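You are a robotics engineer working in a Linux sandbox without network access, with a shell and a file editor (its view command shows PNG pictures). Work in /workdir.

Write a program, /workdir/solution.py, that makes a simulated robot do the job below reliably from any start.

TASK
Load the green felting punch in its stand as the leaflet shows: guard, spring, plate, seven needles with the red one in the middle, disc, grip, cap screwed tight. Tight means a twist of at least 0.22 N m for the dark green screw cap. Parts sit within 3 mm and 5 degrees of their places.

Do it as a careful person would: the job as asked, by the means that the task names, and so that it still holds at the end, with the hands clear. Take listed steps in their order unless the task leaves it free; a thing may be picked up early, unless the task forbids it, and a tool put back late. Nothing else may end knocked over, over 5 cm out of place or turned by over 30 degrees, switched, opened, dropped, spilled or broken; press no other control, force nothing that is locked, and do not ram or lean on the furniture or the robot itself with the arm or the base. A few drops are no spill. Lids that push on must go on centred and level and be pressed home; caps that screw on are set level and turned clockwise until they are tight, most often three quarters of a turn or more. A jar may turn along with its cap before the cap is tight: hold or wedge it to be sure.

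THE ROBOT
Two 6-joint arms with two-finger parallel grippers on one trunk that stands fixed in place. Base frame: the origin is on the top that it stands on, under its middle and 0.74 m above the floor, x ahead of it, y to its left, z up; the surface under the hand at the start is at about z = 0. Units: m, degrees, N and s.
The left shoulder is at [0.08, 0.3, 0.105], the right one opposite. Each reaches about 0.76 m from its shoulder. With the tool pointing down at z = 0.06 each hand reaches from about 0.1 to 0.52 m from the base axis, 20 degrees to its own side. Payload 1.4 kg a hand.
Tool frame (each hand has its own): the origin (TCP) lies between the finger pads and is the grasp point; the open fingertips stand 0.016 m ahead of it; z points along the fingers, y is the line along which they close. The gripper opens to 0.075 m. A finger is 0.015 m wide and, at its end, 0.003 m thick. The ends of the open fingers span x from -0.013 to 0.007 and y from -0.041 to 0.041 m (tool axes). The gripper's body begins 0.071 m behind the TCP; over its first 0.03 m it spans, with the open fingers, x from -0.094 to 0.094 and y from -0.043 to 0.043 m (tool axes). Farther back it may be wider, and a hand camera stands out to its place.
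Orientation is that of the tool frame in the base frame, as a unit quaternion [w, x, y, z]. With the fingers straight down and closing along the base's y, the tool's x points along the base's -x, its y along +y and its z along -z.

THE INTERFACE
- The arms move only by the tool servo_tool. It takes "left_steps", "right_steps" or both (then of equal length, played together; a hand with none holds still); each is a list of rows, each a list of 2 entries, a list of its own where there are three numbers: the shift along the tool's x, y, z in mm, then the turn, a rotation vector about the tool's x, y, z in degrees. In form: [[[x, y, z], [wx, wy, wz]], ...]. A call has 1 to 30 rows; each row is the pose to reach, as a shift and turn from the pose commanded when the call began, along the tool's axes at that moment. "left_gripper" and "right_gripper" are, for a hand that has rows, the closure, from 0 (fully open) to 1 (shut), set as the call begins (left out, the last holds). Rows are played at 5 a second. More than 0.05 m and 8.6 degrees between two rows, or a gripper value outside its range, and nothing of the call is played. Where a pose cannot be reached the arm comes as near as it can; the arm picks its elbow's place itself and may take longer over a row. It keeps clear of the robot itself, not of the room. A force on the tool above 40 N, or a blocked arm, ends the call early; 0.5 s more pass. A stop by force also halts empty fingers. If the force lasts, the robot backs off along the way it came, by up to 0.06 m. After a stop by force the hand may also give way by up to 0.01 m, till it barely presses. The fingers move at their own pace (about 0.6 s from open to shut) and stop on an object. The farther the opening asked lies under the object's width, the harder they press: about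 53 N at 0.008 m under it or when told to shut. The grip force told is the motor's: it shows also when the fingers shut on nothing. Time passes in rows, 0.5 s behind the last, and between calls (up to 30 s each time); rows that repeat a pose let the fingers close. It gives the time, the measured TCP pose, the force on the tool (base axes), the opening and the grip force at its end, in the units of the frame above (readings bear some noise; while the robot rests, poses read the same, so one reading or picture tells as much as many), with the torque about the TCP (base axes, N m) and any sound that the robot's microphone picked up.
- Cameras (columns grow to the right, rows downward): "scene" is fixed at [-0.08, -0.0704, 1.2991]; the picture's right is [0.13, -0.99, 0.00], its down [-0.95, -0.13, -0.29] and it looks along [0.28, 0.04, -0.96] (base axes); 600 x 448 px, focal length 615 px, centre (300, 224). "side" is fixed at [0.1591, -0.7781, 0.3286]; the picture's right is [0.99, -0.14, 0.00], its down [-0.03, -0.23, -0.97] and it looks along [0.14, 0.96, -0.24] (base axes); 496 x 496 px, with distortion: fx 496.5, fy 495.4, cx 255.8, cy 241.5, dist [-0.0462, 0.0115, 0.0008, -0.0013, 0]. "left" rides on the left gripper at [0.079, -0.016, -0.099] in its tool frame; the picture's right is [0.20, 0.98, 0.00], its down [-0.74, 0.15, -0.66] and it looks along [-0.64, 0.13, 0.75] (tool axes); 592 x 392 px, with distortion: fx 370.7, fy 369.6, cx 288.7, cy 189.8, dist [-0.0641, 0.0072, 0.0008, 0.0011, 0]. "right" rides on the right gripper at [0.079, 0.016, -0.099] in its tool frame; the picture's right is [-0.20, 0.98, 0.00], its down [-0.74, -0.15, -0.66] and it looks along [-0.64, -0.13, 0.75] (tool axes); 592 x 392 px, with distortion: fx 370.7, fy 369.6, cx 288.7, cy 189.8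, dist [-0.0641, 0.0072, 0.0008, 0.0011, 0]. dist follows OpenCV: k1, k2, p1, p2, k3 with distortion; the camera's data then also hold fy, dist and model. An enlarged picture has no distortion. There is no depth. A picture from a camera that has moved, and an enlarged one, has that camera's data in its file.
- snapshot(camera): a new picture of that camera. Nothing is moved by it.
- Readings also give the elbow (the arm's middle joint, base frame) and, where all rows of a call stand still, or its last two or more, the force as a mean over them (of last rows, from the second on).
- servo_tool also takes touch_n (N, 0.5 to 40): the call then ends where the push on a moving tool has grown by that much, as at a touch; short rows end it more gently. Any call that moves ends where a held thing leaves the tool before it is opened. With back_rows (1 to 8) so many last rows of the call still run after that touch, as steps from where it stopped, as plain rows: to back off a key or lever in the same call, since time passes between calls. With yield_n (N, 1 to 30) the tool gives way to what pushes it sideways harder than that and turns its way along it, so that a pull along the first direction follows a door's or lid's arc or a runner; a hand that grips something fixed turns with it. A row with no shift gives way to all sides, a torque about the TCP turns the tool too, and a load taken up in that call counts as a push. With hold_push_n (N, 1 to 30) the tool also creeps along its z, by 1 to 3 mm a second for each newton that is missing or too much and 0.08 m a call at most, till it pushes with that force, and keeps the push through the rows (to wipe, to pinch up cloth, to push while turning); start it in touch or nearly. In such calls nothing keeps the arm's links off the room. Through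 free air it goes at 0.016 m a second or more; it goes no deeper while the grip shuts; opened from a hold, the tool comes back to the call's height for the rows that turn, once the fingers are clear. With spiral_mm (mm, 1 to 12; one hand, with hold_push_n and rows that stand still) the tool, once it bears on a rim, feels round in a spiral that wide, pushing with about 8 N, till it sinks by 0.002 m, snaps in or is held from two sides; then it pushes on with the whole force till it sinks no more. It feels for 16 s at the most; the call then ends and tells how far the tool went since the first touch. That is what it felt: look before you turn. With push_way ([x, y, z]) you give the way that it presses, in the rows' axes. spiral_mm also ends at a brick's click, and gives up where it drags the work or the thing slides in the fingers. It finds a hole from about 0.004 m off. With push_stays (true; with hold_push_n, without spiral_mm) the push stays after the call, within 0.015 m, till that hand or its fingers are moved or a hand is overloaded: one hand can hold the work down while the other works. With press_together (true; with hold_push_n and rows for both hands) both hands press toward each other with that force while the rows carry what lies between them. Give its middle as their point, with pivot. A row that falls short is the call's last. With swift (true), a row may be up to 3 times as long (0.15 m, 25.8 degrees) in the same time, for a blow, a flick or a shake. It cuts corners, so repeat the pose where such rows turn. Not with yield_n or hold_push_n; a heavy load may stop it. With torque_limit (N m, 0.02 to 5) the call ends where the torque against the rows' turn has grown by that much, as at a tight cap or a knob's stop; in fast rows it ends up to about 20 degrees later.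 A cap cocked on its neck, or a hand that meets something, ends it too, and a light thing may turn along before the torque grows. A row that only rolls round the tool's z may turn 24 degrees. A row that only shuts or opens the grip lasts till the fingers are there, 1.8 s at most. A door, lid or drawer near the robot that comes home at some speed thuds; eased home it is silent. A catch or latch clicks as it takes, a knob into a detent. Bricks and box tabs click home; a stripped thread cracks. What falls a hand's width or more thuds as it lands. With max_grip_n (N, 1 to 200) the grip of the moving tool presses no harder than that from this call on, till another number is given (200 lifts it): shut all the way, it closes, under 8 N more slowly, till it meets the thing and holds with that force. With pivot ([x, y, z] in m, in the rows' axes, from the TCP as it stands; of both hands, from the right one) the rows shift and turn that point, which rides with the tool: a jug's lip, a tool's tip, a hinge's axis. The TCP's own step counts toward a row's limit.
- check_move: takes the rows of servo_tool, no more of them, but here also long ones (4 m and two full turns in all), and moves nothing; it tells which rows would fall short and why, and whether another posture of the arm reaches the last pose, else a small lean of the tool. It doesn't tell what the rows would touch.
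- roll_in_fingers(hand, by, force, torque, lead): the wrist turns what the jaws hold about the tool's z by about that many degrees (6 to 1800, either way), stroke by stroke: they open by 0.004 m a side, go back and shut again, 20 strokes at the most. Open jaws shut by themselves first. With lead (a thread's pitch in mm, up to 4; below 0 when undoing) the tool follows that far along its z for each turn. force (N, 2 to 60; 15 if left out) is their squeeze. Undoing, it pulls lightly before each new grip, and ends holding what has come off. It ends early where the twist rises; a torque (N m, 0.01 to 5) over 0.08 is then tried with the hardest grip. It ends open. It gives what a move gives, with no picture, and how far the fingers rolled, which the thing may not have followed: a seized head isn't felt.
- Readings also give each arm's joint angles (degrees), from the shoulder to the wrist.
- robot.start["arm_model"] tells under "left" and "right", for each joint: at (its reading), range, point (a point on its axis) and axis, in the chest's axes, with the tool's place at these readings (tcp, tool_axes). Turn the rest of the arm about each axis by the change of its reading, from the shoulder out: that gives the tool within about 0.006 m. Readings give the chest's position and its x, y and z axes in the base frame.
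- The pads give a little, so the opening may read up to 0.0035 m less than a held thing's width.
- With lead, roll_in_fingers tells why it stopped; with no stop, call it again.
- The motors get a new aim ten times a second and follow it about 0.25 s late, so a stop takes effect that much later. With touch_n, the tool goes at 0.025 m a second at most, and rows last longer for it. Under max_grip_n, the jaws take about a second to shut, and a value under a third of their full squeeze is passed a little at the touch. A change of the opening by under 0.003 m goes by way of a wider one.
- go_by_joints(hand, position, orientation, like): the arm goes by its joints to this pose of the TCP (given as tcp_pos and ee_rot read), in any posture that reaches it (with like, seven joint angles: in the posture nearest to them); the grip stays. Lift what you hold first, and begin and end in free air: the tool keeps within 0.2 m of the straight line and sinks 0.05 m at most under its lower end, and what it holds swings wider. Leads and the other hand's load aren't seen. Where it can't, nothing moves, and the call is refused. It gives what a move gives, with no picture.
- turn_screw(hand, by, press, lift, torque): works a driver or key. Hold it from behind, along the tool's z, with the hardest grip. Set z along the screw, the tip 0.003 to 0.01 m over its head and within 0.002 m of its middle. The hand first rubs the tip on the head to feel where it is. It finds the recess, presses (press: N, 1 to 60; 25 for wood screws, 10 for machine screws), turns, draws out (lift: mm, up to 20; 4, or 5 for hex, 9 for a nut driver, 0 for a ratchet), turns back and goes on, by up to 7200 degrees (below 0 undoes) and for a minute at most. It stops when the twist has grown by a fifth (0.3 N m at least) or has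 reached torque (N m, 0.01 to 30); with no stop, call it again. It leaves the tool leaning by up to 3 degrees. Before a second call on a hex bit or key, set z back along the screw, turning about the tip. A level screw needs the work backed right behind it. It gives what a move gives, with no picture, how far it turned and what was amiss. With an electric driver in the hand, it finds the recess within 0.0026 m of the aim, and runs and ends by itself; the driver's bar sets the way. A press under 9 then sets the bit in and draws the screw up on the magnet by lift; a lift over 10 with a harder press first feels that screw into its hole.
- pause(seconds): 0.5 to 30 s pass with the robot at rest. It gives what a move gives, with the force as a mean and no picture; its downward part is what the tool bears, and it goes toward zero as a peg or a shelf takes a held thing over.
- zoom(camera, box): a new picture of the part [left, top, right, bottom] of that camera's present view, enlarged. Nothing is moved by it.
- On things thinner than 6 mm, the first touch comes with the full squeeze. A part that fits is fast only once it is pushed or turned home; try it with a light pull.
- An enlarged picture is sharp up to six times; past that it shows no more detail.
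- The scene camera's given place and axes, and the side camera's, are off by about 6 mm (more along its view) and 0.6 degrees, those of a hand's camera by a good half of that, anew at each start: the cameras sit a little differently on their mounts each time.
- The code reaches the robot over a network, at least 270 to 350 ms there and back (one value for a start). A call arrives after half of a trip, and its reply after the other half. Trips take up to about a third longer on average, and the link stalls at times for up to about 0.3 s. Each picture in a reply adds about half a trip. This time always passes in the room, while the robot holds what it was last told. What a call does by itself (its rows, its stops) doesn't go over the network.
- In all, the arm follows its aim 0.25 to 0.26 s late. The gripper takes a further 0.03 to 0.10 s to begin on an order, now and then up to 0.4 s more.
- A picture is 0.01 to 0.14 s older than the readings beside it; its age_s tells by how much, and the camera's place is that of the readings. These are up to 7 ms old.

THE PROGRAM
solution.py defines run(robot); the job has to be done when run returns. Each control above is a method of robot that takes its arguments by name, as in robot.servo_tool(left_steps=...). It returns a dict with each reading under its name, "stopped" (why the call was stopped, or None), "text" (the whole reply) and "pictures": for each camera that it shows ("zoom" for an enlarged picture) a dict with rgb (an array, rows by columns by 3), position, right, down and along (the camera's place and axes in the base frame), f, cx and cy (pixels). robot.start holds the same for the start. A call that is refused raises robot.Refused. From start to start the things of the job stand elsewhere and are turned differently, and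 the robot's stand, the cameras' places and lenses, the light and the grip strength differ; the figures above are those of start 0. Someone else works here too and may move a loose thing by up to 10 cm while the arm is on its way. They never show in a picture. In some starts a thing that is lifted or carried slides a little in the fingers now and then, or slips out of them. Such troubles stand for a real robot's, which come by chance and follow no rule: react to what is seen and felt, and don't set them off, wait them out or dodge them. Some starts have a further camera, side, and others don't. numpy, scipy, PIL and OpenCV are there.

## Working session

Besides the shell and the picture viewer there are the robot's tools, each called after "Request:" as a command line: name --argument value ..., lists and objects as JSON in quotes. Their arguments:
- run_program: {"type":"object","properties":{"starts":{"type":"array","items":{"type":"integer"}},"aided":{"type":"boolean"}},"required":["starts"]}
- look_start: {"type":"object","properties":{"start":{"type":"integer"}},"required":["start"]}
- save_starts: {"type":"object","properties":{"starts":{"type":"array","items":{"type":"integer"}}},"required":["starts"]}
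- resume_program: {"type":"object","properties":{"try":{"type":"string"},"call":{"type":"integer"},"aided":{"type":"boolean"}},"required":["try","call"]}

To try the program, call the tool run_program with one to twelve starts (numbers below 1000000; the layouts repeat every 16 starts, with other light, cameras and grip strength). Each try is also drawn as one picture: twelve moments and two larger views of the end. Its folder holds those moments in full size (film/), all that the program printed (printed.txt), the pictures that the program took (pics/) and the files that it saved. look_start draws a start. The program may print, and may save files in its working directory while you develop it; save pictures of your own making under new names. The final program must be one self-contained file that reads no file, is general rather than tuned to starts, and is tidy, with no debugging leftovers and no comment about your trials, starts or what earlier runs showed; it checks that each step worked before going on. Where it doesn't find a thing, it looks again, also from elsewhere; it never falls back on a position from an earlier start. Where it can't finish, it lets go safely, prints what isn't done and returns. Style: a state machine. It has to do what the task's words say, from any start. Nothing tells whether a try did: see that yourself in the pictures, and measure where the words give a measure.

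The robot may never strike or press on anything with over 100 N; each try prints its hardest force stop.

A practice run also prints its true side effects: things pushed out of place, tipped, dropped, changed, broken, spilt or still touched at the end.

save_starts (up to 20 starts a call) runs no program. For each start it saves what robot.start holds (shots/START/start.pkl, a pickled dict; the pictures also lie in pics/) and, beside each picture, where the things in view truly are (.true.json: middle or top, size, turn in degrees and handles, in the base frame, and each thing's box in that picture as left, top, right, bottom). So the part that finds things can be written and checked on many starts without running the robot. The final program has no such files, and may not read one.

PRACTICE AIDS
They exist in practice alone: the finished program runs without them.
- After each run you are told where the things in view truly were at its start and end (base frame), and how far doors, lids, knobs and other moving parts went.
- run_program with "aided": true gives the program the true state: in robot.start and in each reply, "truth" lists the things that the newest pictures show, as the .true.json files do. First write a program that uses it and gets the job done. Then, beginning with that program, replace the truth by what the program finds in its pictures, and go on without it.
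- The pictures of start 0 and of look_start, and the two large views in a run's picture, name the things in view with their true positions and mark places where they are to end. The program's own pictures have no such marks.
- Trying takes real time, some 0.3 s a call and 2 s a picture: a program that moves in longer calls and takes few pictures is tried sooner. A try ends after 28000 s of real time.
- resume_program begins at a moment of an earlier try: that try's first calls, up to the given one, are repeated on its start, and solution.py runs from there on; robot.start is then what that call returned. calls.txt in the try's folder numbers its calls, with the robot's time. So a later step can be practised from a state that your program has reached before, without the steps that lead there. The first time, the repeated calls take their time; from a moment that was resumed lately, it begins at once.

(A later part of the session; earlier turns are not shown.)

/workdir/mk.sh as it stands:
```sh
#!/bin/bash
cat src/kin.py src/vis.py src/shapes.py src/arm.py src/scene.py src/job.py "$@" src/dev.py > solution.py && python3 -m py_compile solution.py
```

```bash
cd /workdir && cat src/job.py
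```

```text
@dataclass(frozen=True)
class Part:
    """A part of the punch. Heights are those of its foot above the table."""

    name: str
    shape: object
    width: float    # between the jaws
    bite: float     # how far the fingertips reach below its top
    stages: tuple   # heights on its way in, each with how well it has to be centred there, if it is in sight
    seat: float     # where it rests when it is home
    period: float = 0    # the turn after which it looks the same again, if it is not simply round
    hole: int = 0      # its place among the plate's holes
    inside: bool = False    # whether it is held by spreading the fingers in it

    def loose(self, play):
        """The opening at which the jaws stand off it by so much in all."""
        return max(self.width - play, 0) if self.inside else self.width + play

    def fills(self, opening):
        """Whether jaws that press with this opening hold it."""
        low, high = (-6, SPREAD - 0.7) if self.inside else (-4, 2)
        return max(self.width + low, 0.35) < opening < self.width + high

    @property
    def mouth(self):
        return self.stages[0][0]


NEEDLE_STAGES = ((104, 0.9), (91, 1.2), (70, 1.5))
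PARTS = {part.name: part for part in (
    Part("guard", GUARD, 14.5, 7.0, ((96, 1.0), (62, 0.6), (48, None)), 20, inside=True),
    Part("spring", SPRING, 32.6, 8.0, ((96, 0.8), (78, 0.9)), 55, period=360),
    Part("plate", PLATE, 39.2, 10.0, ((96, 0.6), (80.5, 1.0)), 80, period=60),
    Part("red needle", NEEDLE, 2.0, 14.0, NEEDLE_STAGES, 23),
    *(Part(f"needle {hole}", NEEDLE, 2.0, 14.0, NEEDLE_STAGES, 23, hole=hole) for hole in range(1, 7)),
    Part("disc", DISC, 32.8, 8.0, ((108.5, 0.45), (102.5, 0.6)), 102),
    Part("grip", GRIP, 50.4, 13.0, ((120, 1.0), (96, 0.5), (84, 1.0), (61, 1.2)), 60),
    Part("cap", CAP, 49.0, 24.0, ((121, 1.2), (108, 0.8), (96, 0.7), (89, 1.0)), 89, period=22.5))}
FINGERTIP = np.array([[5.0, 0.0, 16.7], [-5.8, 0.0, 16.1]])
SLANTS = [(lean, 0) for lean in range(5, 46, 5)]
AWKWARD_SLANTS = list(itertools.product(range(-40, 0, 5), range(-12, 13, 6)))
UNKNOWN = Block(np.eye(4), (2000, 2000), 0, 88)
CRUISE = 58.0
FOLDED = 141.0
CAP_BITE = 24.0
PITCH = 3.0
TRIAL_LIFT = 16.0
NEEDLE_LIFT = 88.0
SPREAD = 5.0
SQUEEZE = 25.0
TIGHT = 0.48
CAP_HOME = 80.0
FREE_TURN = 960.0
RETRIES = 5


def grasp_pose(top, bite, heading, lean, roll=0):
    """The tool pose whose fingertips reach by bite below the top of an upright part, centred on its axis."""
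    axes = hand_axes(heading, lean)
    patch = FINGERTIP.mean(0) - np.array([0.17, 0, 0.47]) * bite
    T = pose(axes, np.r_[(top - axes @ patch)[:2], top[2] - bite - (FINGERTIP @ axes[2]).min()])
    return moved(T, np.r_[0, 0, 0, np.cross(axes[:, 1], UP) * np.radians(roll)], top - UP * bite) if roll else T


def drawn_up(T, height):
    """A tool pose lifted by a height in the plane of its jaws."""
    way = UP - T[:3, 1] * T[2, 1]
    return shifted(T, way / way[2] * height)


def balls_round(shape, T):
    count = int(shape.high / max(2 * shape.radius, 10)) + 1
    centres = line((0, 0, 0), (0, 0, shape.high), count)[0]
    return np.c_[apply(T, centres), np.full(count, np.hypot(shape.radius, shape.high / count / 2))]


class Job:
    """The state machine. Each state is a method that returns the name of the next."""

    def __init__(self, robot):
        self.rig = Rig(robot)
        self.state = "prepare"
        self.places = {}
        self.fitted = {}
        self.bare = None
        self.needles = dict.fromkeys(range(len(SLOTS)))
        self.rack_read = False
        self.tried = collections.defaultdict(list)
        self.rack_levels = collections.defaultdict(list)
        self.arm = self.held = self.turn = self.caught = self.stroke = None
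        self.troubles = collections.Counter()
        self.offered = self.released = False
        self.turned = 0.0
        self.tight = False

    @property
    def part(self):
        return next((part for part in PARTS.values() if part.name not in self.fitted), None)

    @property
    def source(self):
        """The thing on the table that is needed next."""
        if "barrel" not in self.places:
            return "barrel"
        return "rack" if self.part.shape is NEEDLE else self.part.name

    @property
    def hopeless(self):
        return self.troubles[len(self.fitted)] > RETRIES

    @property
    def swerve(self):
        """By how much to vary a camera's bearing, so that a new try does not repeat the last."""
        return (0, 20, -20)[self.troubles[len(self.fitted)] % 3]

    def blocks(self, without=None):
        """The obstacles on the table."""
        mast = upright(np.mean([arm.errors[6:9] for arm in self.rig.arms], 0) * [1, 1, 0])
        blocks = [Block(mast, (0, 0), 48, 45), Block(mast, (0, 0), 38, 115),
                  Block(shifted(mast, [-70, 0, 0]), (65, 0), 26, 900)]
        if without is None:
            blocks.append(Block(np.eye(4), (2000, 2000), 0, CRUISE - 20))
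        for name, T in self.places.items():
            if name == "barrel":
                blocks += [Block(T, (41, 61), 0, 12), Block(T, (37, 44), 0, 56)]
                blocks += [Block(T, (0, 0), 26, self.stack().high)] if without != name else []
            elif name == "rack":
                blocks += [Block(T, (26, 112), 0, 8), Block(T, (16, 110), 0, 46)]
                blocks += [Block(T, (2, 90), 3, 88)] if without != name else []
            elif name == "leaflet":
                blocks.append(Block(T @ pose(rot([0, 0.42, 0]), [0, 0, 0]) @ upright([30, 0, 0]), (30, 212), 0, 300))
            elif name != without:
                blocks.append(Block(T, (0, 0), PARTS[name].shape.radius, PARTS[name].shape.high))
        return blocks

    def stack(self):
        """What shows of the stand and the punch, in the barrel's frame."""
        shown = {"plate": PLATE, "disc": DISC, "grip": GRIP, "cap": PLAIN_CAP}
        parts = [(shown[name], T) for name, T in self.fitted.items() if name in shown]
        return Group([(STAND, np.eye(4)), (BARREL, np.eye(4)), *parts])

    def screens(self, without):
        """The shapes that may hide a thing from a camera, with their poses."""
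        shapes = {"barrel": self.stack(), "rack": RACK, "cap": CAP, "plate": PLATE}
        return [*((Jaws(arm.opening), arm.tool()) for arm in self.rig.arms),
                *((shapes[name], T) for name, T in self.places.items() if name in shapes and name != without)]

    def park(self):
        for arm in self.rig.arms:
            self.rig.travel(arm, arm.rest, self.blocks())

    def prepare(self):
        """Place each hand's camera on its hand by the sight of the open fingers."""
        for arm in self.rig.arms:
            view = self.rig.look(arm, arm.tool()[:3, 3], 40)
            view.T = arm.told_mount
            T, support = find(view, Jaws(arm.opening), np.eye(4), tilt=0.35, spin=0.35, span=12, depths=range(-9, 10, 3))
            note("mount", arm.side, T[:3, 3], support); show("mount", [view], [(Jaws(arm.opening), T)])  #dev
            arm.mount = inv(T) @ arm.told_mount
            self.rig.travel(arm, arm.rest, [UNKNOWN])
        return "survey"

    def vacant(self, T, view):
        """Whether nothing that is known stands at a place on the table, or hides it in a view."""
        point = T[:3, 3]
        sight = point + UP * 30 + np.outer(SIGHT, unit(view.eye - point))
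        behind = "leaflet" in self.places and oblong(*apply(inv(self.places["leaflet"]), point)[:2] - [300, 0], (300, 260))
        return (not behind and all(block.clearance(np.array([[*point, 0.0]])) > 8 for block in self.blocks("table"))
                and all(np.linalg.norm(point[:2] - arm.kin.base) > 60 for arm in self.rig.arms)
                and not any(shape.contains(apply(inv(place), sight)).any() for shape, place in self.screens("table")))

    def spot(self, overview, tiles, close_up):
        """Note the places of the things not yet placed that one camera's views show."""
        places = self.places
        if "leaflet" not in places and (T := find_leaflet(overview)) is not None:
            places["leaflet"] = T
        for _, T in find_round({"barrel"} - set(places), tiles):
            if "barrel" not in places and self.vacant(T, overview):
                T = find_standing(close_up(T, 90), (STAND, STAND_FOOT, BARREL), T, range(-90, 90, 4))
                places.update({} if T is None else {"barrel": T})
        if "rack" not in places and (T := find_rack(overview)) is not None and self.vacant(T, overview):
            T = find_standing(close_up(T, 130), (RACK, RACK_FOOT), T, range(-6, 7, 2))
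            places.update({} if T is None else {"rack": T})
        for name, T in find_round(set(TOPS) - {"barrel", *places, *self.fitted}, tiles):
            if name not in places and self.vacant(T, overview):
                places[name] = T

    def survey(self):
        """Find the things on the table with the scene camera, the arms out of its way."""
        self.park()
        zoom = functools.partial(self.rig.zoom, "scene", camera_pose(self.rig.lenses["scene"]))
        self.places = {name: T for name, T in self.places.items() if name == "barrel"}
        self.rack_read = False
        tiles = [zoom([x, y, 0], 165) for x in (60, 330) for y in (-220, 30, 280)]
        overview = zoom([250, 30, 0], 450)
        self.spot(overview, tiles, lambda T, radius: zoom(apply(T, UP * 40), radius))
        self.bare = bare_spots(overview)
        return "calibrate" if "barrel" in self.places else "search"

    def search(self):
        """Look over the table with the hands' cameras for what the scene camera has not shown."""
        rig, wanted = self.rig, self.source
        blocks = [*self.blocks(), UNKNOWN]
        for x, y in itertools.product((20, 180, 340), (-240, -80, 80, 240)):
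            arm, other, target = rig.arms[y < 0], rig.arms[y > 0], np.array([x, y, 0.0])
            radial = bearing(target[:2] - arm.kin.base)
            with contextlib.suppress(Trouble):
                q = rig.vantage(arm, [target], lambda b, e, d: abs(b - radial) / 40 + abs(e - 68) / 10 + abs(d - 340) / 40,
                                blocks, rig.bulk(other, other.rest), extent=60)
                rig.travel(other, other.rest, blocks)
                rig.travel(arm, q, blocks)
                rig.grip(arm, 75)
                view = rig.look(arm, target, 1000)
                self.spot(view, [view], lambda T, radius: view)
                show("search", [view])  #dev
            if wanted in self.places:
                return "calibrate"
        raise Trouble(f"the {wanted} is nowhere to be seen")

    def calibrate(self):
        """Learn each arm's errors by looking at the barrel from several sides."""
        rig, barrel = self.rig, self.places["barrel"]
        target = apply(barrel, [0, 0, 78])
        for arm in (arm for arm in rig.arms if len(arm.sightings) < 4):
            radial = bearing(target[:2] - arm.kin.base)
            for swerve, slope, far in ((0, 44, 250), (0, 52, 170), (-35, 36, 190), (0, 28, 240), (35, 40, 180)):
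                first = not arm.sightings
                q = rig.vantage(arm, [target], lambda b, e, d: abs(b - radial - swerve) / 20 + abs(e - slope) / 10 + abs(d - far) / 40,
                                self.blocks(), rig.bulk(rig.other(arm)), berth=40 if first else 18)
                rig.travel(arm, q, self.blocks())
                view, T = rig.look(arm, target, 100 if first else 45), barrel
                if first:
                    T = find(view, BARREL, T, spin=10, span=80, tilts=(-6, 0, 6), spins=(-7, 0, 7), depths=range(-32, 33, 8))[0]
                T, support = find(view, BARREL, T, spin=10, span=20, tilts=(-3, 0, 3), spins=(-4, 0, 4), depths=range(-12, 13, 4))
                note("calibrate", arm.side, q, apply(T, [0, 0, 78]) - target, np.degrees(rotvec(T[:3, :3])), support); show("cal", [view], [(BARREL, T)])  #dev
                if support > 0.5:
                    arm.learn(T, barrel, 85, spin=1.0)
            note("errors", arm.side, arm.errors, arm.misfit(arm.errors)[10:].reshape(-1, 6).std(0))  #dev
            if len(arm.sightings) < 4:
                raise Trouble(f"the {arm.side} camera does not find the barrel")
            rig.travel(arm, arm.rest, self.blocks())
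        return "choose"

    def choose(self):
        if self.part is None:
            return "tighten"
        if self.source not in self.places:
            return "search"
        if self.part.shape is not NEEDLE:
            return "pick"
        return "draw" if self.rack_read else "read_rack"

    def plan_place(self, arm, part, held):
        """The room that a hand has at best with a held part over the barrel, and the part's turn that gives it."""
        rig, barrel = self.rig, self.places["barrel"]
        other, options = rig.other(arm), []
        bulk, blocks = rig.bulk(other, other.rest), self.blocks("barrel")
        straight = bearing(barrel[:2, 3] - arm.kin.base) - bearing(held[1, :2]) + 90 - bearing(barrel[:2, 0])
        turns = straight + np.sign(arm.kin.base[1]) * np.array([0, -15, 15, -30, 30, -45, 45])
        if part.shape is PLATE:
            turns = turns + wrap(30 - turns, 60)
        for rank, turn in enumerate(turns):
            postures = [arm.solve(barrel @ upright(self.aside(part) + UP * height, turn) @ inv(held))
                        for height in (part.mouth + 20, part.stages[-1][0])]
            room = min(15, *(min(rig.room(arm, q, blocks, part.loose(10), bulk), arm.kin.margin(q)) for q in postures))
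            options.append((room - 0.5 * rank, turn))
            if room >= 15:
                break
        return max(options)

    def grasp_postures(self, arm, part, top, way, lift, leeway):
        """The postures that taking a part calls for: over it, at it, lifted, and off it to all sides by some leeway."""
        grasp = grasp_pose(top, part.bite, *way)
        poses = [drawn_up(grasp, height) for height in (part.bite + max(20, CRUISE - top[2]), -3, lift)]
        return [arm.solve(T) for T in poses + [shifted(grasp, off) for off in circle(leeway, -5, 6)[0]]]

    def plan_grasp(self, part, top, lift, blocks, across, vetted):
        """The arm and the way (heading, lean, roll) to take a part: one that can also fit it, if there is any."""
        rig, options, best = self.rig, [], (np.inf, None, None)
        for arm, heading, slant in itertools.product(rig.arms, range(-180, 180, 10), SLANTS + AWKWARD_SLANTS):
            reach, (lean, roll) = top[:2] - arm.kin.base, slant
            cost = abs(lean - 20) / 5 if slant in SLANTS else np.inf if part.shape is NEEDLE else 14 + abs(roll) / 4
            cost += abs(wrap(heading - bearing(reach))) / 30 + max(np.linalg.norm(reach) - 330, 0) / 60
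            cost += 0 if across is None else max(abs(wrap(heading - across, 180)) - 35, 0) / 10
            cost += sum(3 for side, (h, n, r) in self.tried[part.name]
                        if side == arm.side and abs(wrap(h - heading)) <= 20 and abs(n - lean) <= 5 and r == roll)
< truncated lines 289-572 >
...elf.stack(), self.places["barrel"]), (Jaws(arm.opening if part.inside else part.width), arm.tool())]
        if shape is NEEDLE:
            T, support = find_needle(views, guess, max(2, 106 - guess[2, 3]), shape.high - part.bite - 1)
        else:
            found, pinch = [], apply(guess, UP * (shape.high - part.bite / 2))
            for swing in np.radians([0, -6, 6, -12, 12, -18, 18]):
                trial = moved(guess, np.r_[0, 0, 0, arm.tool()[:3, 1] * swing], pinch)
                found.append(find_in_pair(views, shape, trial, others, tilt=3, spin=0.01 + part.period, span=8, keep=2))
                if np.mean(found[-1][1]) > 0.62:
                    break
            T, support = max(found, key=lambda item: sum(item[1]))
            support = [loose_support(view, shape, T, others, share) for view, share in zip(views, support)]
        note("measure", part.name, "foot", (T - self.goal(0))[:3, 3], "tilt", np.degrees(T[:2, 2]), "change", (T - guess)[:3, 3], np.array(support), arm.opening, true_place(part, self)); show("measure " + part.name, views, [(shape, T), others[0]], others)  #dev
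        if min(support) < 0.25:
            raise Trouble(f"the {part.name} is not seen in the hand")
        self.held = inv(arm.tool()) @ T
        if shape is not PLATE:
            self.turn += bearing((inv(guess) @ T)[:2, 0])
        return T

    def centre(self, height, within):
        """Centre the held part over its place, its foot at about a height. Returns the true height."""
        arm, part = self.arm, self.part
        outside = height == part.mouth
        point = UP * min(part.mouth - height, part.shape.high) * (part.shape in (GUARD, SPRING, NEEDLE))
        turned = np.array([1.3, 1.3, 1.2 if part.shape is PLATE else 12.0])
        for attempt in range(6):
            if attempt or outside:
                self.rig.trim(arm, self.goal(height) @ inv(self.held), apply(self.held, point), 0.8 * within, turned)
            T = self.measure()
            if T[2, 3] > height + 5 and not outside:
                raise Trouble(f"the {part.name} does not go in")
            slack = 1 + 0.25 * max(attempt - 1, 0)
            askew = apart(T, self.goal(0))[1] if part.shape is PLATE else tilt_of(T)
            if np.linalg.norm((apply(T, point) - self.goal(0)[:3, 3])[:2]) < within * slack and askew < 2 * slack:
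                return T[2, 3]
            height = height if outside else T[2, 3]
        raise Trouble(f"the {part.name} does not come to the middle")

    def insert(self):
        """Lower the part into its place stage by stage, centring it at each, and let it go."""
        rig, arm, part = self.rig, self.arm, self.part
        self.offered = True
        self.measure()
        rig.line(arm, self.goal(part.mouth + 0.5) @ inv(self.held), pace=3)
        now = part.mouth
        for height, within in part.stages:
            if height < part.mouth:
                rig.line(arm, raised(arm.tool(), height - now), pace=max(2.0, (now - height) / 8), free=False)
                note("lowered", (arm.tool() @ self.held - self.goal(0))[:3, 3], arm.force)  #dev
            now = self.centre(height, within) if within else (arm.tool() @ self.held)[2, 3]
            if now > height + 5:
                raise Trouble(f"the {part.name} does not go in")
        self.released = True
        self.let_go(max(self.stack().high, now + part.shape.high, part.seat + part.shape.high) + 12)
        return "check"

    def find_released(self, views):
        """The pose of a round part that was let go, home or caught on its way there; None if it does not show."""
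        part, screens, found = self.part, self.screens(self.part.name), []
        spins = {SPRING: np.arange(0, 360, 15), CAP: np.arange(0, 22.5, 2.8), PLATE: np.arange(-20, 21, 4)}.get(part.shape, [0])
        snags = np.arange(part.mouth - 4, max(part.seat + 3, 84 - part.shape.high), -2)
        for height in (*snags, part.seat):
            tilts = [np.zeros(3)] if height == part.seat else [np.zeros(3), *circle(0.09, 0, 6)[0]]
            trials = [moved(self.goal(height) @ upright([0, 0, 0], spin), np.r_[0, 0, 0, tilt],
                            self.goal(height + part.shape.high)[:3, 3]) for tilt in tilts for spin in spins]
            T, support = fit(views, part.shape, best_match(views, part.shape, trials, screens), screens,
                             shift=1, tilt=2, spin=0.01 + part.period)
            found.append((sum(support) / max(np.count_nonzero(support), 1) + 0.2 * (height == part.seat), T))
        note("  hypotheses", np.array([s for s, _ in found]))  #dev
        support, T = max(found, key=lambda item: item[0])
        return T if support > 0.53 else None

    def find_released_needle(self, views):
        """The pose of a needle that was let go, by the paint on its head; None if it does not show."""
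        seat, rim = self.goal(self.part.seat), apply(self.places["barrel"], circle(18.6, 105)[0])

        def paint(points):
            return np.array([warmth(view.sample(view.project(apply(seat, points))))
                             - np.median(warmth(view.sample(view.project(rim)))) for view in views])

        lifts = np.arange(1, 52)
        painted = paint(np.outer(NEEDLE.high + lifts, UP)).min(0) > 0.2
        note("  paint", paint(HEAD).max(1), lifts[painted])  #dev
        if paint(HEAD).max(1).mean() > 0.13:
            return raised(seat, painted.argmin()) if painted[:5].all() else seat
        return raised(seat, lifts[painted].max()) if painted.sum() > 12 else None

    def peer(self, swerve):
        """Bring the working hand's camera over the punch, and the other hand's beside it."""
        rig, arm, target = self.rig, self.arm, apply(self.places["barrel"], UP * 95)
        other, toward = rig.other(arm), bearing(target[:2] - arm.kin.base) + swerve
        q = rig.vantage(arm, [target], lambda b, e, d: abs(b - toward) / 20 + abs(e - 65) / 6 + d / 80,
                        self.blocks(), rig.bulk(other))
        rig.travel(arm, q, self.blocks())
        rig.travel(other, self.watch(target, [q]), self.blocks())

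    def review(self):
        """Look at the punch from new places."""
        self.peer(self.swerve)
        return "check"

    def check(self):
        """See that the part sits in its place. The guard does when it has dropped out of sight."""
        part, barrel = self.part, self.places["barrel"]
        seat = self.goal(part.seat)
        for swerve in (0, -25, 25):
            if swerve:
                self.peer(swerve)
            views = self.barrel_views(65, max(part.seat + part.shape.high, 110), [(part.shape, seat)])
            T = self.find_released_needle(views) if part.shape is NEEDLE else self.find_released(views)
            T = seat if T is None and part.shape is GUARD and self.released else T
            show("placed " + part.name, views, [(part.shape, seat if T is None else T)], [(BARREL, barrel)])  #dev
            if T is not None:
                break
        self.offered = self.released = False
        if T is None:
            raise Trouble(f"the {part.name} is not in the punch")
        note("placed", part.name, (T - self.goal(0))[:3, 3], tilt_of(T), apart(T, seat)[1], true_place(part, self))  #dev
        if T[2, 3] > part.seat + 2.2 or (apart(T, seat)[1] if part.shape is PLATE else tilt_of(T)) > 4:
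            self.caught, self.offered = T, True
            return "retake"
        self.fitted[part.name] = upright((inv(barrel) @ seat)[:3, 3], bearing((inv(barrel) @ T)[:2, 0]))
        return "choose"

    def retake(self):
        """Lift a part that has not gone home off the punch again."""
        part, axes = self.part, self.arm.tool()[:3, :3]
        self.troubles[len(self.fitted)] += 1
        if self.hopeless:
            return "clear"
        self.rig.grip(self.arm, part.loose(12))
        way = bearing(axes[:2, 1]) - 90, 180 - tilt_of(axes)
        self.take(part, self.caught, way, part.mouth + 17 - self.caught[2, 3])
        return "carry"

    def plan_strokes(self, top):
        """The arm, lean and headings of the best clockwise stroke round the cap."""
        rig, options, blocks = self.rig, [], self.blocks("barrel")
        for arm, lean in itertools.product(rig.arms, range(0, 31, 5)):
            other, stroke = rig.other(arm), []
            bulk, radial = rig.bulk(other, other.rest), bearing(top[:2] - arm.kin.base)
            for heading in radial + np.arange(90, -91, -10):
                postures = [arm.solve(grasp_pose(top, bite, heading, lean)) for bite in (CAP_BITE + 5, -18)]
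                free = min(rig.room(arm, q, blocks, 65, bulk) for q in postures) > 15
                stroke = [*stroke[-10:], heading] if free else []
                if stroke:
                    options.append((len(stroke) - lean / 10 - abs(np.mean(stroke) - radial) / 100, arm, lean, stroke))
        return max(options, key=lambda option: option[0])[1:]

    def round_cap(self, heading, bite=CAP_BITE):
        """The tool pose round the cap for a heading."""
        top = apply(self.places["barrel"] @ self.fitted["cap"], UP * CAP.high)
        return grasp_pose(top, bite, heading, self.stroke[0])

    def see_cap(self):
        """Measure how far down the cap has got. Returns its pose."""
        barrel = self.places["barrel"]
        views = self.barrel_views(60, 135)
        others = [(GRIP, barrel @ upright(UP * PARTS["grip"].seat)), (Jaws(self.arm.opening), self.arm.tool())]
        T, support = find_in_pair(views, CAP, barrel @ self.fitted["cap"], others, tilt=3, spin=22.5, span=4, keep=2,
                                  spins=np.arange(0, 22.5, 2.8))
        note("cap", (T - barrel)[:3, 3], tilt_of(T), wrap(bearing(T[:2, 0]), 22.5), np.array(support), true_place(PARTS["cap"], self), [(t["yaw"], t["tilt"]) for t in DEV["last"].get("truth", []) if t["name"] in (NAMES["cap"], NAMES["barrel"])]); show("cap", views, [(CAP, T)], others)  #dev
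        if min(support) < 0.25:
            raise Trouble("the cap is not seen on the barrel")
        self.fitted["cap"] = upright(UP * T[2, 3], bearing((inv(barrel) @ T)[:2, 0]))
        return T

    def tighten(self):
        """Bring an open hand round the cap, and the other hand's camera beside it."""
        rig = self.rig
        top = apply(self.places["barrel"] @ self.fitted["cap"], UP * CAP.high)
        self.arm, *self.stroke = self.plan_strokes(top)
        arm, other, headings = self.arm, rig.other(self.arm), self.stroke[1]
        note("strokes", arm.side, self.stroke[0], headings[0], headings[-1])  #dev
        postures = [arm.solve(self.round_cap(heading, bite)) for bite in (-15, CAP_BITE) for heading in headings]
        bulk = np.vstack([rig.bulk(arm, q) for q in postures])
        watch = rig.vantage(other, [top - UP * 35], lambda b, e, d: abs(e - 22) / 10 + d / 80, self.blocks(), bulk)
        rig.travel(other, watch, self.blocks())
        rig.grip(arm, 65)
        rig.travel(arm, postures[0], self.blocks())
        rig.travel(other, watch, self.blocks())
        self.see_cap()
        rig.line(arm, self.round_cap(headings[0]), pace=5)
        return "screw"

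    def screw(self):
        """Turn the cap clockwise by one stroke, near the end of its thread bit by bit until the twist is enough."""
        rig, arm, (_, (first, *_, last)) = self.rig, self.arm, self.stroke
        rig.take_hold(arm)
        rig.trim(arm, self.round_cap(first), np.zeros(3), within=0.8)
        rig.grip(arm, 0, force=SQUEEZE + 5)
        if not PARTS["cap"].fills(arm.opening):
            raise Trouble("the jaws have not got hold of the cap")
        heading, twist = first, 0.0
        while heading > last and twist < TIGHT:
            free_turn = min(FREE_TURN - self.turned, (self.fitted["cap"][2, 3] - CAP_HOME) * 360 / PITCH + heading - first)
            turn = min(max(free_turn, 5), heading - last)
            headings = np.linspace(heading, heading - turn, int(turn / 4) + 2)[1:]
            heading, self.turned = heading - turn, self.turned + turn
            if stopped := rig.follow(arm, [arm.solve(self.round_cap(h, CAP_BITE + 1 + (first - h) * PITCH / 360))
                                           for h in headings], free=False):
                raise Trouble(f"the {arm.side} arm was stopped: {stopped}")
            twist = arm.moment[2]
            note(" turned", self.turned, heading - bearing(arm.tool()[:2, 1]) + 90, "F", arm.force, "M", arm.moment, arm.opening)  #dev
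        self.fitted["cap"] = self.fitted["cap"] @ upright(UP * (heading - first) * PITCH / 360, heading - first)
        rig.grip(arm, 65)
        if twist >= TIGHT or self.turned > FREE_TURN + 720:
            self.tight = twist >= TIGHT
            return "prove"
        rig.follow(arm, [arm.solve(self.round_cap(h)) for h in np.linspace(heading, first, 16)])
        self.see_cap()
        return "screw"

    def prove(self):
        """See that the cap has become tight at the end of its thread, and not by catching on the way."""
        self.rig.line(self.arm, raised(self.arm.tool(), CAP_BITE + 15))
        if self.see_cap()[2, 3] > CAP_HOME + 2.5:
            self.tight = False
            raise Trouble("the cap has not come down")
        return "clear"

    def holding(self):
        return self.arm is not None and len(self.arm.load) > 0 and self.part.fills(self.arm.opening)

    def recover(self):
        """Lift the hand clear after a trouble; go on with what it still holds, or else look afresh."""
        rig, arm = self.rig, self.arm
        if arm is not None:
            if not self.holding():
                arm.load = arm.load[:0]
                rig.grip(arm, (self.part or PARTS["cap"]).loose(12))
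            with contextlib.suppress(Trouble):
                for _ in range(12):
                    if min(block.clearance(arm.hand(arm.tool())) for block in self.blocks()) < 8:
                        rig.line(arm, raised(arm.tool(), 15), pace=4)
        if self.holding():
            stuck = self.troubles[len(self.fitted)] % 2 == 0 and self.part.shape is not NEEDLE
            return "set_down" if stuck or self.hopeless else "carry"
        if self.hopeless or self.tight:
            return "clear"
        return "review" if self.offered else "survey"

    def clear(self):
        self.park()


def run(robot):
    job = Job(robot)
    job = resumed(job, robot)  #dev
    while job.state:
        if checkpoint(job): break  #dev
        try:
            job.state = getattr(job, job.state)()
        except (Trouble, robot.Refused) as trouble:
            note("TROUBLE", job.state, trouble)  #dev
            job.troubles[len(job.fitted)] += 1
            job.state = "recover" if job.troubles[len(job.fitted)] < RETRIES + 4 else None
    left = [name for name in PARTS if name not in job.fitted] + ["tightening the cap"] * (not job.tight)
    if left:
        print("Not done:", ", ".join(left))
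```

```bash
cd /workdir && sed -n 286,575p src/job.py
```

```text
            cost += 0 if across is None else max(abs(wrap(heading - across, 180)) - 35, 0) / 10
            cost += sum(3 for side, (h, n, r) in self.tried[part.name]
                        if side == arm.side and abs(wrap(h - heading)) <= 20 and abs(n - lean) <= 5 and r == roll)
            options.append((cost, arm, (heading, *slant)))
        for cost, arm, way in sorted(options, key=lambda option: option[0]):
            if cost >= best[0]:
                break
            T, other = grasp_pose(top, part.bite, *way), rig.other(arm)
            postures = [arm.solve(drawn_up(T, height)) for height in (0, lift)]
            margin = min(map(arm.kin.margin, postures))
            if margin < 4:
                continue
            room = min(rig.room(arm, q, blocks, part.loose(12), rig.bulk(other, other.rest)) for q in postures)
            sight = np.linspace([*(drawn_up(T, CRUISE - 10) @ arm.mount)[:3, 3], 0], [*top, 8], 12)
            cost += 0.1 * max(10 - room, 0) ** 2 + 0.02 * max(12 - margin, 0) ** 2
            cost += 2 * any(block.clearance(sight) < 0 for block in blocks) + 0.3 * max(postures[0][2] - FOLDED, 0)
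            if room > 0 and cost < best[0] and way[1:] in SLANTS:
                room = self.plan_place(arm, part, inv(T) @ upright(top - UP * part.shape.high))[0] - 3
                cost += 0.03 * max(12 - room, 0) ** 2
            if room > 0 and cost < best[0] and vetted(arm, way):
                best = cost, arm, way
        note("grasp plan", part.name, best[0], best[1] and best[1].side, best[2])  #dev
        return best[1:]

    def approach(self, part, top, lift, blocks, across=None):
        """Bring an open hand over a part, in another way if one was tried before. Returns the way to take it."""
        rig, near = self.rig, None

        def vetted(arm, way):
            postures = self.grasp_postures(arm, part, top, way, lift, leeway)
            return arm is not near or rig.allowed(arm, [*np.linspace(arm.q, postures[0], 9)[1:-1], *postures])

        for leeway in (8, 8, 8, 8, 5, 5, 2, 2):
            arm, way = self.plan_grasp(part, top, lift, blocks, across, vetted)
            if arm is None:
                continue
            self.tried[part.name].append((arm.side, way))
            postures, other = self.grasp_postures(arm, part, top, way, lift, leeway), rig.other(arm)
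            if near or min(gap(rig.bulk(arm, q)[:-len(LIMBS) + 1], rig.bulk(other)) for q in postures[:3]) < 55:
                rig.travel(other, other.rest, self.blocks())
            rig.grip(arm, part.loose(12))
            self.arm = arm
            near = arm if rig.try_travel(arm, postures[0], self.blocks()) else None
            if near and vetted(arm, way):
                return way
        raise Trouble(f"no hand can take the {part.name}")

    def take(self, part, T, way, lift):
        """Close the hand on a part that stands at T, and lift it."""
        rig, arm, shape = self.rig, self.arm, part.shape
        grasp = grasp_pose(apply(T, [0, 0, shape.high]), part.bite, *way)
        over = drawn_up(grasp, part.bite + 5)
        rig.line(arm, over, pace=6)
        rig.trim(arm, over, FINGERTIP[0], within=1.5)
        rig.line(arm, drawn_up(arm.tool(), (grasp - arm.tool())[2, 3]), pace=3, free=False)
        if (arm.tool() - grasp)[2, 3] > 4:
            raise Trouble(f"the fingers do not get down to the {part.name}")
        within, askew = (0.6, 1.0) if shape is NEEDLE else (1.0, 2.5)
        rig.trim(arm, grasp, FINGERTIP[0], within, turned=(askew, askew, 9))
        note("at grasp", (inv(grasp) @ arm.tool())[:3, 3], np.degrees(rotvec((inv(grasp) @ arm.tool())[:3, :3])))  #dev
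        self.held = inv(arm.tool()) @ T
        self.held[1, 3] -= apply(self.held, UP * shape.high)[1]
        if shape is NEEDLE:
            rig.grip(arm, part.loose(1))    # turns its hook flat gently: a jolt would wedge it in the rack
        rig.grip(arm, part.width + SPREAD if part.inside else 0, force=SQUEEZE)
        note("gripped", arm.opening)  #dev
        if not part.fills(arm.opening):
            raise Trouble(f"the jaws have not got hold of the {part.name}")
        arm.load = balls_round(shape, self.held)
        self.places.pop(part.name, None)
        rig.line(arm, drawn_up(arm.tool(), lift), pace=4 if shape is NEEDLE else 10)

    def pick(self):
        """Take a loose part from the table."""
        rig, part = self.rig, self.part
        shape, known = part.shape, self.places[part.name]
        way = self.approach(part, apply(known, [0, 0, shape.high]), CRUISE, self.blocks(part.name))
        arm, screens = self.arm, self.screens(part.name)
        view = rig.look(arm, apply(known, [0, 0, shape.high / 2]), 45)
        spins = np.arange(12) * part.period / 12 if part.period else (0,)
        T, support = find(view, shape, known, screens, tilt=0.5, spin=0.01 + part.period, span=25,
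                          depths=range(-15, 16, 5), spins=spins, keep=5)
        note("seen", part.name, (T - known)[:3, 3], tilt_of(T), support); show("see " + part.name, [view], [(shape, T)], screens)  #dev
        if support < 0.42:
            raise Trouble(f"the {part.name} is not where it was")
        if support > 0.55 and shape is not SPRING:
            in_hand = inv(arm.tool()) @ T
            arm.learn(T, pose(levelled(T), known[:3, 3]), shape.high, doubt=3.0)
            T = arm.tool() @ in_hand
            foot = T[:3, 3]
        else:
            foot = standing(view, T, shape.high)[:3, 3]
        self.take(part, pose(levelled(T), foot), way, CRUISE)
        return "carry" if way[1:] in SLANTS else "set_down"

    def set_down(self):
        """Stand the held part on a free spot, from where it can be taken in a better way."""
        rig, arm, part, blocks, options = self.rig, self.arm, self.part, self.blocks("table"), []
        for (x, y), swerve in itertools.product(self.bare, range(-75, 76, 25)):
            reach = [x, y] - arm.kin.base
            if 170 < np.linalg.norm(reach) < 330 and x > 60 and abs(y) < 300:
                T = upright([x, y, 2], bearing(reach) + swerve + 90 - bearing(self.held[1, :2])) @ inv(self.held)
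                space = min(block.clearance(np.array([[x, y, 0, part.shape.radius]])) for block in blocks)
                if space > 20 and arm.kin.margin(arm.solve(raised(T, CRUISE))) > 5:
                    room = rig.room(arm, arm.solve(T), blocks, part.loose(12))
                    options.append((min(room, space / 2, 20) - abs(swerve) / 30, T, [x, y, 0]))
        if not options:
            raise Trouble(f"there is no free spot for the {part.name}")
        _, T, spot = max(options, key=lambda option: option[0])
        self.offered = False
        note("set down", spot)  #dev
        rig.travel(arm, arm.solve(raised(T, CRUISE)), self.blocks())
        rig.line(arm, T, pace=5, free=False)
        self.let_go(CRUISE + part.shape.high)
        if part.shape is NEEDLE:
            return "clear"
        self.places[part.name] = upright(spot)
        self.tried.pop(part.name)
        return "clear" if self.hopeless else "pick"

    def let_go(self, height):
        """Free the part from the jaws and lift the fingertips to a height."""
        rig, arm = self.rig, self.arm
        rig.grip(arm, self.part.loose(8))
        arm.load = arm.load[:0]
        rig.line(arm, drawn_up(arm.tool(), height - apply(arm.tool(), FINGERTIP)[:, 2].min()), pace=8)

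    def rack_view(self, arm, point, radius):
        """A view of a point of the rack, and the rack's pose in it."""
        view, screens = self.rig.look(arm, apply(self.places["rack"], point), radius), self.screens("rack")
        slots = [(NEEDLE if k in self.needles else EMPTY_SLOT, upright(slot)) for k, slot in enumerate(SLOTS)]
        shape = Group([(RACK, np.eye(4)), *slots])
        T, support = find(view, shape, self.places["rack"], screens, tilt=0.02, spin=5, span=14, depths=(-5, 0, 5),
                          spins=range(-8, 9, 2))
        support = loose_support(view, shape, T, screens, support)
        note("rack", arm.side, (T - self.places["rack"])[:3, 3], apart(T, self.places["rack"])[1], tilt_of(T), support); show("rack", [view], [(shape, T)], self.screens("rack"))  #dev
        if support < 0.38:
            raise Trouble("the rack is not where it was")
        return view, T

    def standing_rack(self, arm, point, radius):
        """The same for a rack that stands: one view tells its distance poorly, so all of an arm's views set its level."""
        view, T = self.rack_view(arm, point, radius)
        self.rack_levels[arm.side].append(T[2, 3])
        seen, level = apply(T, point), np.clip(np.median(self.rack_levels[arm.side]), -4.5, 4.5)
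        T = shifted(T, view.on_level(view.project(seen), point[2] + level) - seen)
        self.places["rack"] = upright(T[:3, 3] * [1, 1, 0], bearing(T[:2, 0]))
        return view, T

    def read_rack(self):
        """See which slots of the rack hold a needle, and which of these is red."""
        rig, rack = self.rig, self.places["rack"]
        across = bearing(rack[:2, 0]) + self.swerve
        arm = min(rig.arms, key=lambda arm: np.linalg.norm(rack[:2, 3] - arm.kin.base))
        other = rig.other(arm)
        rig.travel(other, other.rest, self.blocks())
        rig.grip(arm, 14)
        q = rig.vantage(arm, apply(rack, SLOTS + UP * NEEDLE.high),
                        lambda b, e, d: abs(wrap(b - across, 180)) / 20 + abs(e - 40) / 10 + abs(d - 215) / 40,
                        self.blocks(), rig.bulk(other), extent=12)
        rig.travel(arm, q, self.blocks())
        view, T = self.standing_rack(arm, UP * 65, 90)
        self.needles, self.rack_read = {}, True
        for k, slot in enumerate(SLOTS):
            needle, (support,) = find_needle([view], T @ upright(slot), 40, 75, span=3, swing=5)
            red, green, _ = np.median(needle_colours(view, needle, np.arange(PAINT + 2, 75)), 0)
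            note(" slot", k, support, red, green, _, apply(inv(T) @ needle, [0, 0, 70]) - slot)  #dev
            if support > 0.3:
                self.needles[k] = green < 0.55 * red
        return "draw"

    def draw(self):
        """Draw a needle from the rack: first a little way, to see that the rack stays down."""
        part, rack = self.part, self.places["rack"]
        slots = [k for k, red in self.needles.items() if red == (part.hole == 0)]
        if not slots:
            raise Trouble(f"the rack does not hold the {part.name}")
        slot = SLOTS[slots[0]]
        hole = np.r_[slot[:2], RACK.high]
        way = self.approach(part, apply(rack, slot + UP * NEEDLE.high), NEEDLE_LIFT, self.blocks("rack"), bearing(rack[:2, 0]))
        arm = self.arm
        view, rack = self.standing_rack(arm, hole, 55)
        T, (support,) = find_needle([view], rack @ upright(slot), 40, 75, span=3, swing=5)
        note("needle", slots[0], apply(inv(rack) @ T, [0, 0, 70]) - slot, tilt_of(T), support); show("see needle", [view], [(NEEDLE, T)], [(RACK, rack)])  #dev
        if support < 0.3:
            raise Trouble(f"the {part.name} is not in its slot")
        del self.needles[slots[0]]
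        self.take(part, upright(apply(T, [0, 0, 45]) - UP * 45), way, TRIAL_LIFT)
        with contextlib.suppress(Trouble):
            view, after = self.rack_view(arm, hole, 55)
            was, now = apply(rack, hole), apply(after, hole)
            note("after lift", now - was, np.linalg.norm(np.cross(now - was, unit(was - view.eye))), arm.opening, arm.force)  #dev
            if np.linalg.norm(np.cross(now - was, unit(was - view.eye))) < 3:
                self.rig.line(arm, raised(arm.tool(), NEEDLE_LIFT - TRIAL_LIFT), pace=6)
                return "carry"
        self.rig.line(arm, drawn_up(arm.tool(), (T - arm.tool() @ self.held)[2, 3]), pace=3, free=False)
        self.let_go(CRUISE + RACK.high)
        raise Trouble(f"the {part.name} sticks in the rack")

    def aside(self, part):
        """How far a part's place lies off the barrel's axis."""
        return apply(self.fitted["plate"], HOLES[part.hole]) * [1, 1, 0] if part.hole else np.zeros(3)

    def goal(self, height):
        """The pose of the present part at a height over its place."""
        return self.places["barrel"] @ upright(self.aside(self.part) + UP * height, self.turn)

    def watch(self, target, postures):
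        """The posture in which the other hand's camera sees a target from the side, clear of the working arm."""
        rig, arm = self.rig, self.arm
        other, bulk = rig.other(arm), np.vstack([rig.bulk(arm, q) for q in postures])
        own = bearing(target - (arm.tool(postures[0]) @ arm.mount)[:3, 3])
        if other.opening < 70:
            rig.grip(other, 75)
        sight = target - (other.tool() @ other.mount)[:3, 3]
        if (not self.swerve and abs(wrap(bearing(sight) - own, 180)) > 55 and np.linalg.norm(sight) < 240
                and rig.sees(other, other.q, target, 28, bulk) and rig.room(other, other.q, (), other=bulk) > 5):
            return other.q + other.slack
        across = own + 90 + self.swerve
        return rig.vantage(other, [target], lambda b, e, d: abs(wrap(b - across, 180)) / 20 + abs(e - 30) / 12 + d / 80,
                           self.blocks(), bulk, extent=38)

    def carry(self):
        """Bring the part over its place, and the other hand's camera beside it."""
        rig, arm, part = self.rig, self.arm, self.part
        load, arm.load = arm.load, arm.load[:0]
        room, self.turn = self.plan_place(arm, part, self.held)
        arm.load = load
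        note("place room", room)  #dev
        if not self.holding():
            raise Trouble(f"the {part.name} has slipped out of the hand")
        if room < -8 and part.shape is not NEEDLE:
            self.troubles[len(self.fitted)] += 1
            return "set_down"
        if room < -8:
            raise Trouble(f"the {part.name} cannot be held over the barrel")
        postures = [arm.solve(self.goal(height) @ inv(self.held)) for height in (part.mouth + 17, part.stages[-1][0])]
        other, watch = rig.other(arm), self.watch(self.goal(part.mouth + part.shape.high / 5)[:3, 3], postures)
        if rig.room(other, watch, ()) < 12:
            if rig.room(arm, postures[0], ()) < 5:
                rig.travel(other, other.rest, self.blocks())
            rig.travel(arm, postures[0], self.blocks())
        rig.travel(other, watch, self.blocks())
        rig.travel(arm, postures[0], self.blocks())
        rig.travel(other, watch, self.blocks())
        return "insert"

    def register(self, arm, view, others):
        """Set an arm's errors right by the sight of the punch, if enough of that is in the picture."""
        barrel, stack = self.places["barrel"], self.stack()
        if len(visible_outline(view, stack, barrel, others)[0]) < 60:
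            return
        T, support = find(view, stack, barrel, others, shift=1.5, tilt=0.1, spin=0.1, span=8, depths=(0,))
        support = loose_support(view, stack, T, others, support)
        if support > 0.4 and self.part and self.part.shape in (NEEDLE, DISC):
            T = fit([view], PLATE, T @ self.fitted["plate"], [*others, (BARREL, T)], shift=1.5, tilt=0.1, spin=5.0,
                    reaches=(0.7, 0.35, 0.15))[0]
            if arm is self.arm:
                self.fitted["plate"] = upright(UP * PARTS["plate"].seat, bearing((inv(barrel) @ T)[:2, 0]))
            T = T @ inv(self.fitted["plate"])
        shift = apply(barrel, UP * 95) - apply(T, UP * 95)
        note("  register", arm.side, shift, support)  #dev
        if support < min(0.24 + 0.025 * np.linalg.norm(shift), 0.5):
            show("lost", [view], [(stack, T)], others)  #dev
            raise Trouble(f"the {arm.side} camera does not find the barrel")
        arm.errors[6:9] += shift
        view.T = shifted(view.T, shift)

    def barrel_views(self, low, high, others=()):
        """Both hands' views of the punch between two heights, the working hand's first."""
        others, views = [*others, *((Jaws(arm.opening), arm.tool()) for arm in self.rig.arms)], []
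        radius = max((high - low) / 2 + 8, 46 if "disc" in self.fitted else 38)
        for arm in (self.arm, self.rig.other(self.arm)):
            views.append(self.rig.look(arm, apply(self.places["barrel"], UP * (low + high) / 2), radius))
            self.register(arm, views[-1], others)
        return views

    def measure(self):
        """See where the held part is. Returns its pose."""
        arm, part, shape = self.arm, self.part, self.part.shape
        if not self.holding():
            raise Trouble(f"the {part.name} has slipped out of the hand")
        guess = arm.tool() @ self.held
        top = apply(guess, [0, 0, shape.high - (part.bite if shape is NEEDLE else 0)])[2]
        views = self.barrel_views(70, top, [(shape, guess)])
        guess = arm.tool() @ self.held
        others = [(self.stack(), self.places["barrel"]), (Jaws(arm.opening if part.inside else part.width), arm.tool())]
        if shape is NEEDLE:
            T, support = find_needle(views, guess, max(2, 106 - guess[2, 3]), shape.high - part.bite - 1)
        else:
```

```bash
cd /workdir && ./mk.sh && cat exp/assay2.py >> solution.py; echo "LIMIT=55" >> solution.py; python3 -m py_compile solution.py; tail -3 solution.py; cat src/dev.py
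```

```text
    self.rig.grip(self.arm,14); self.rig.line(self.arm,raised(self.arm.tool(),30)); return 'survey'
Job.choose=_choose; Job.draw=_draw; Job.recover=_recover
LIMIT=55


import os, pickle, time, json
np.set_printoptions(precision=2, suppress=True, linewidth=190)
DEV = dict(calls=[], records=[], n=0, time=0, truth={}, log=None, dir='dbg')
def note(*a):
    if DEV['log'] is None: DEV['log'] = open('notes.txt', 'w')
    print(f"[{DEV['n']}]", *[round(float(x), 2) if isinstance(x, (float, np.floating)) else x for x in a], file=DEV['log'], flush=True)
def record(kind, **k): DEV['records'].append(dict(k, kind=kind, n=DEV['n']))
def show(tag, views, items=(), others=()):
    os.makedirs(DEV['dir'], exist_ok=True); ims = []
    record('show', tag=tag, views=[v.T for v in views], poses=[T for _, T in items])
    for view in views:
        im = np.ascontiguousarray(view.rgb[:, :, ::-1]).copy()
        for k, (sh, T) in enumerate(items):
            p, t = visible_outline(view, sh, T, [o for o in list(items) + list(others) if o[0] is not sh])
            for u in view.project(apply(T, p)): cv2.circle(im, tuple(np.round(u * 16).astype(int)), 10, [(255, 0, 255), (0, 255, 255), (255, 128, 0)][k % 3], -1, cv2.LINE_AA, 4)
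        ims.append(im[::-1, ::-1] if view.T[2, 1] > 0 else im)
    h = max(i.shape[0] for i in ims)
    cv2.imwrite(f"{DEV['dir']}/{DEV['n']:04d}_{tag.replace(' ', '_')}.jpg", np.hstack([np.pad(i, ((0, h - i.shape[0]), (0, 0), (0, 0))) for i in ims]), [cv2.IMWRITE_JPEG_QUALITY, 92])
NAMES = dict(barrel='green punch barrel', rack='beech needle rack', leaflet='punch leaflet', guard='clear guard tube', spring='guard spring', plate='white needle plate', disc='black pressure disc', grip='orange grip ring', cap='dark green screw cap')
def true_place(part, job):
    for t in DEV.get('last', {}).get('truth', []):
        if t['name'] == NAMES['barrel']: DEV['off'] = job.places['barrel'][:3, 3] - np.array(t['centre']) * [1000, 1000, 0]
    tr = DEV.get('last', {}).get('truth', []); c = (job.goal(0) if job.part else job.places['barrel'])[:3, 3] - DEV.get('off', 0)
    ts = [t for t in tr if t['name'] == NAMES.get(part.name) or (part.shape is NEEDLE and 'needle' in t['name'] and t['name'] not in NAMES.values() and np.linalg.norm(np.array(t['centre'][:2]) * 1000 - c[:2]) < 5)]
    return ' '.join(f"TRUE {np.round(np.array(t['centre'][:2]) * 1000 - c[:2])} t{t.get('tilt')} z{t.get('foot_top_z')}" for t in ts)
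RESUME, STOP = None, None
def _plain(o): return {k: v for k, v in o.__dict__.items() if k not in ('rig', 'arm', 'kin', 'robot', 'arms')}
def checkpoint(job):
    note('STATE', job.state, job.part.name if job.part else '', 't', DEV['time'])
    os.makedirs('state', exist_ok=True)
    pickle.dump(dict(job=_plain(job), arm=job.arm and job.arm.side, arms=[_plain(a) for a in job.rig.arms], n=DEV['n']), open(f"state/{DEV['n']}.pkl", 'wb'))
    return STOP and STOP(job)
def resumed(job, robot):
    if RESUME:
        d = pickle.load(open(f'/workdir/runs/{RESUME[0]}/state/{RESUME[1]}.pkl', 'rb')); job.__dict__.update(d['job']); DEV['n'] = d['n']
        for a, x in zip(job.rig.arms, d['arms']):
            a.__dict__.update(x)
            if a.side == d['arm']: job.arm = a
    return job
class Recorder:
    def __init__(s, robot):
        s.r, s.start, s.Refused = robot, robot.start, robot.Refused
        if RESUME: s.start = pickle.load(open(f'/workdir/runs/{RESUME[0]}/calls.pkl', 'rb'))
        s.file = open('calls.pkl', 'wb'); pickle.dump(s.start, s.file)
    def __getattr__(s, name):
        def call(**k):
            try: r = getattr(s.r, name)(**k)
            except s.Refused as e:
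                pickle.dump((name, k, str(e)), s.file); note('REFUSED', name, e); raise
            DEV['n'] += 1; DEV['time'] = r.get('time', DEV['time']); DEV['last'] = r
            for l in r.get('text', '').split('\n'):
                if 'sound' in l or 'heard' in l: note('SOUND', l)
            keep = dict(r, pictures={c: dict(p, rgb=cv2.imencode('.png', p['rgb'])[1]) for c, p in r.get('pictures', {}).items()})
            keep['n'] = DEV['n']; pickle.dump((name, k, keep), s.file); s.file.flush()
            return r
        return call
_run = run
def run(robot):
    t = time.time()
    try: _run(Recorder(robot))
    except Exception:
        import traceback; note('CRASH', traceback.format_exc()); print('CRASH, see notes.txt')
    finally:
        pickle.dump(DEV['records'], open('records.pkl', 'wb')); note('real', time.time() - t, 'cpu', time.process_time())
```

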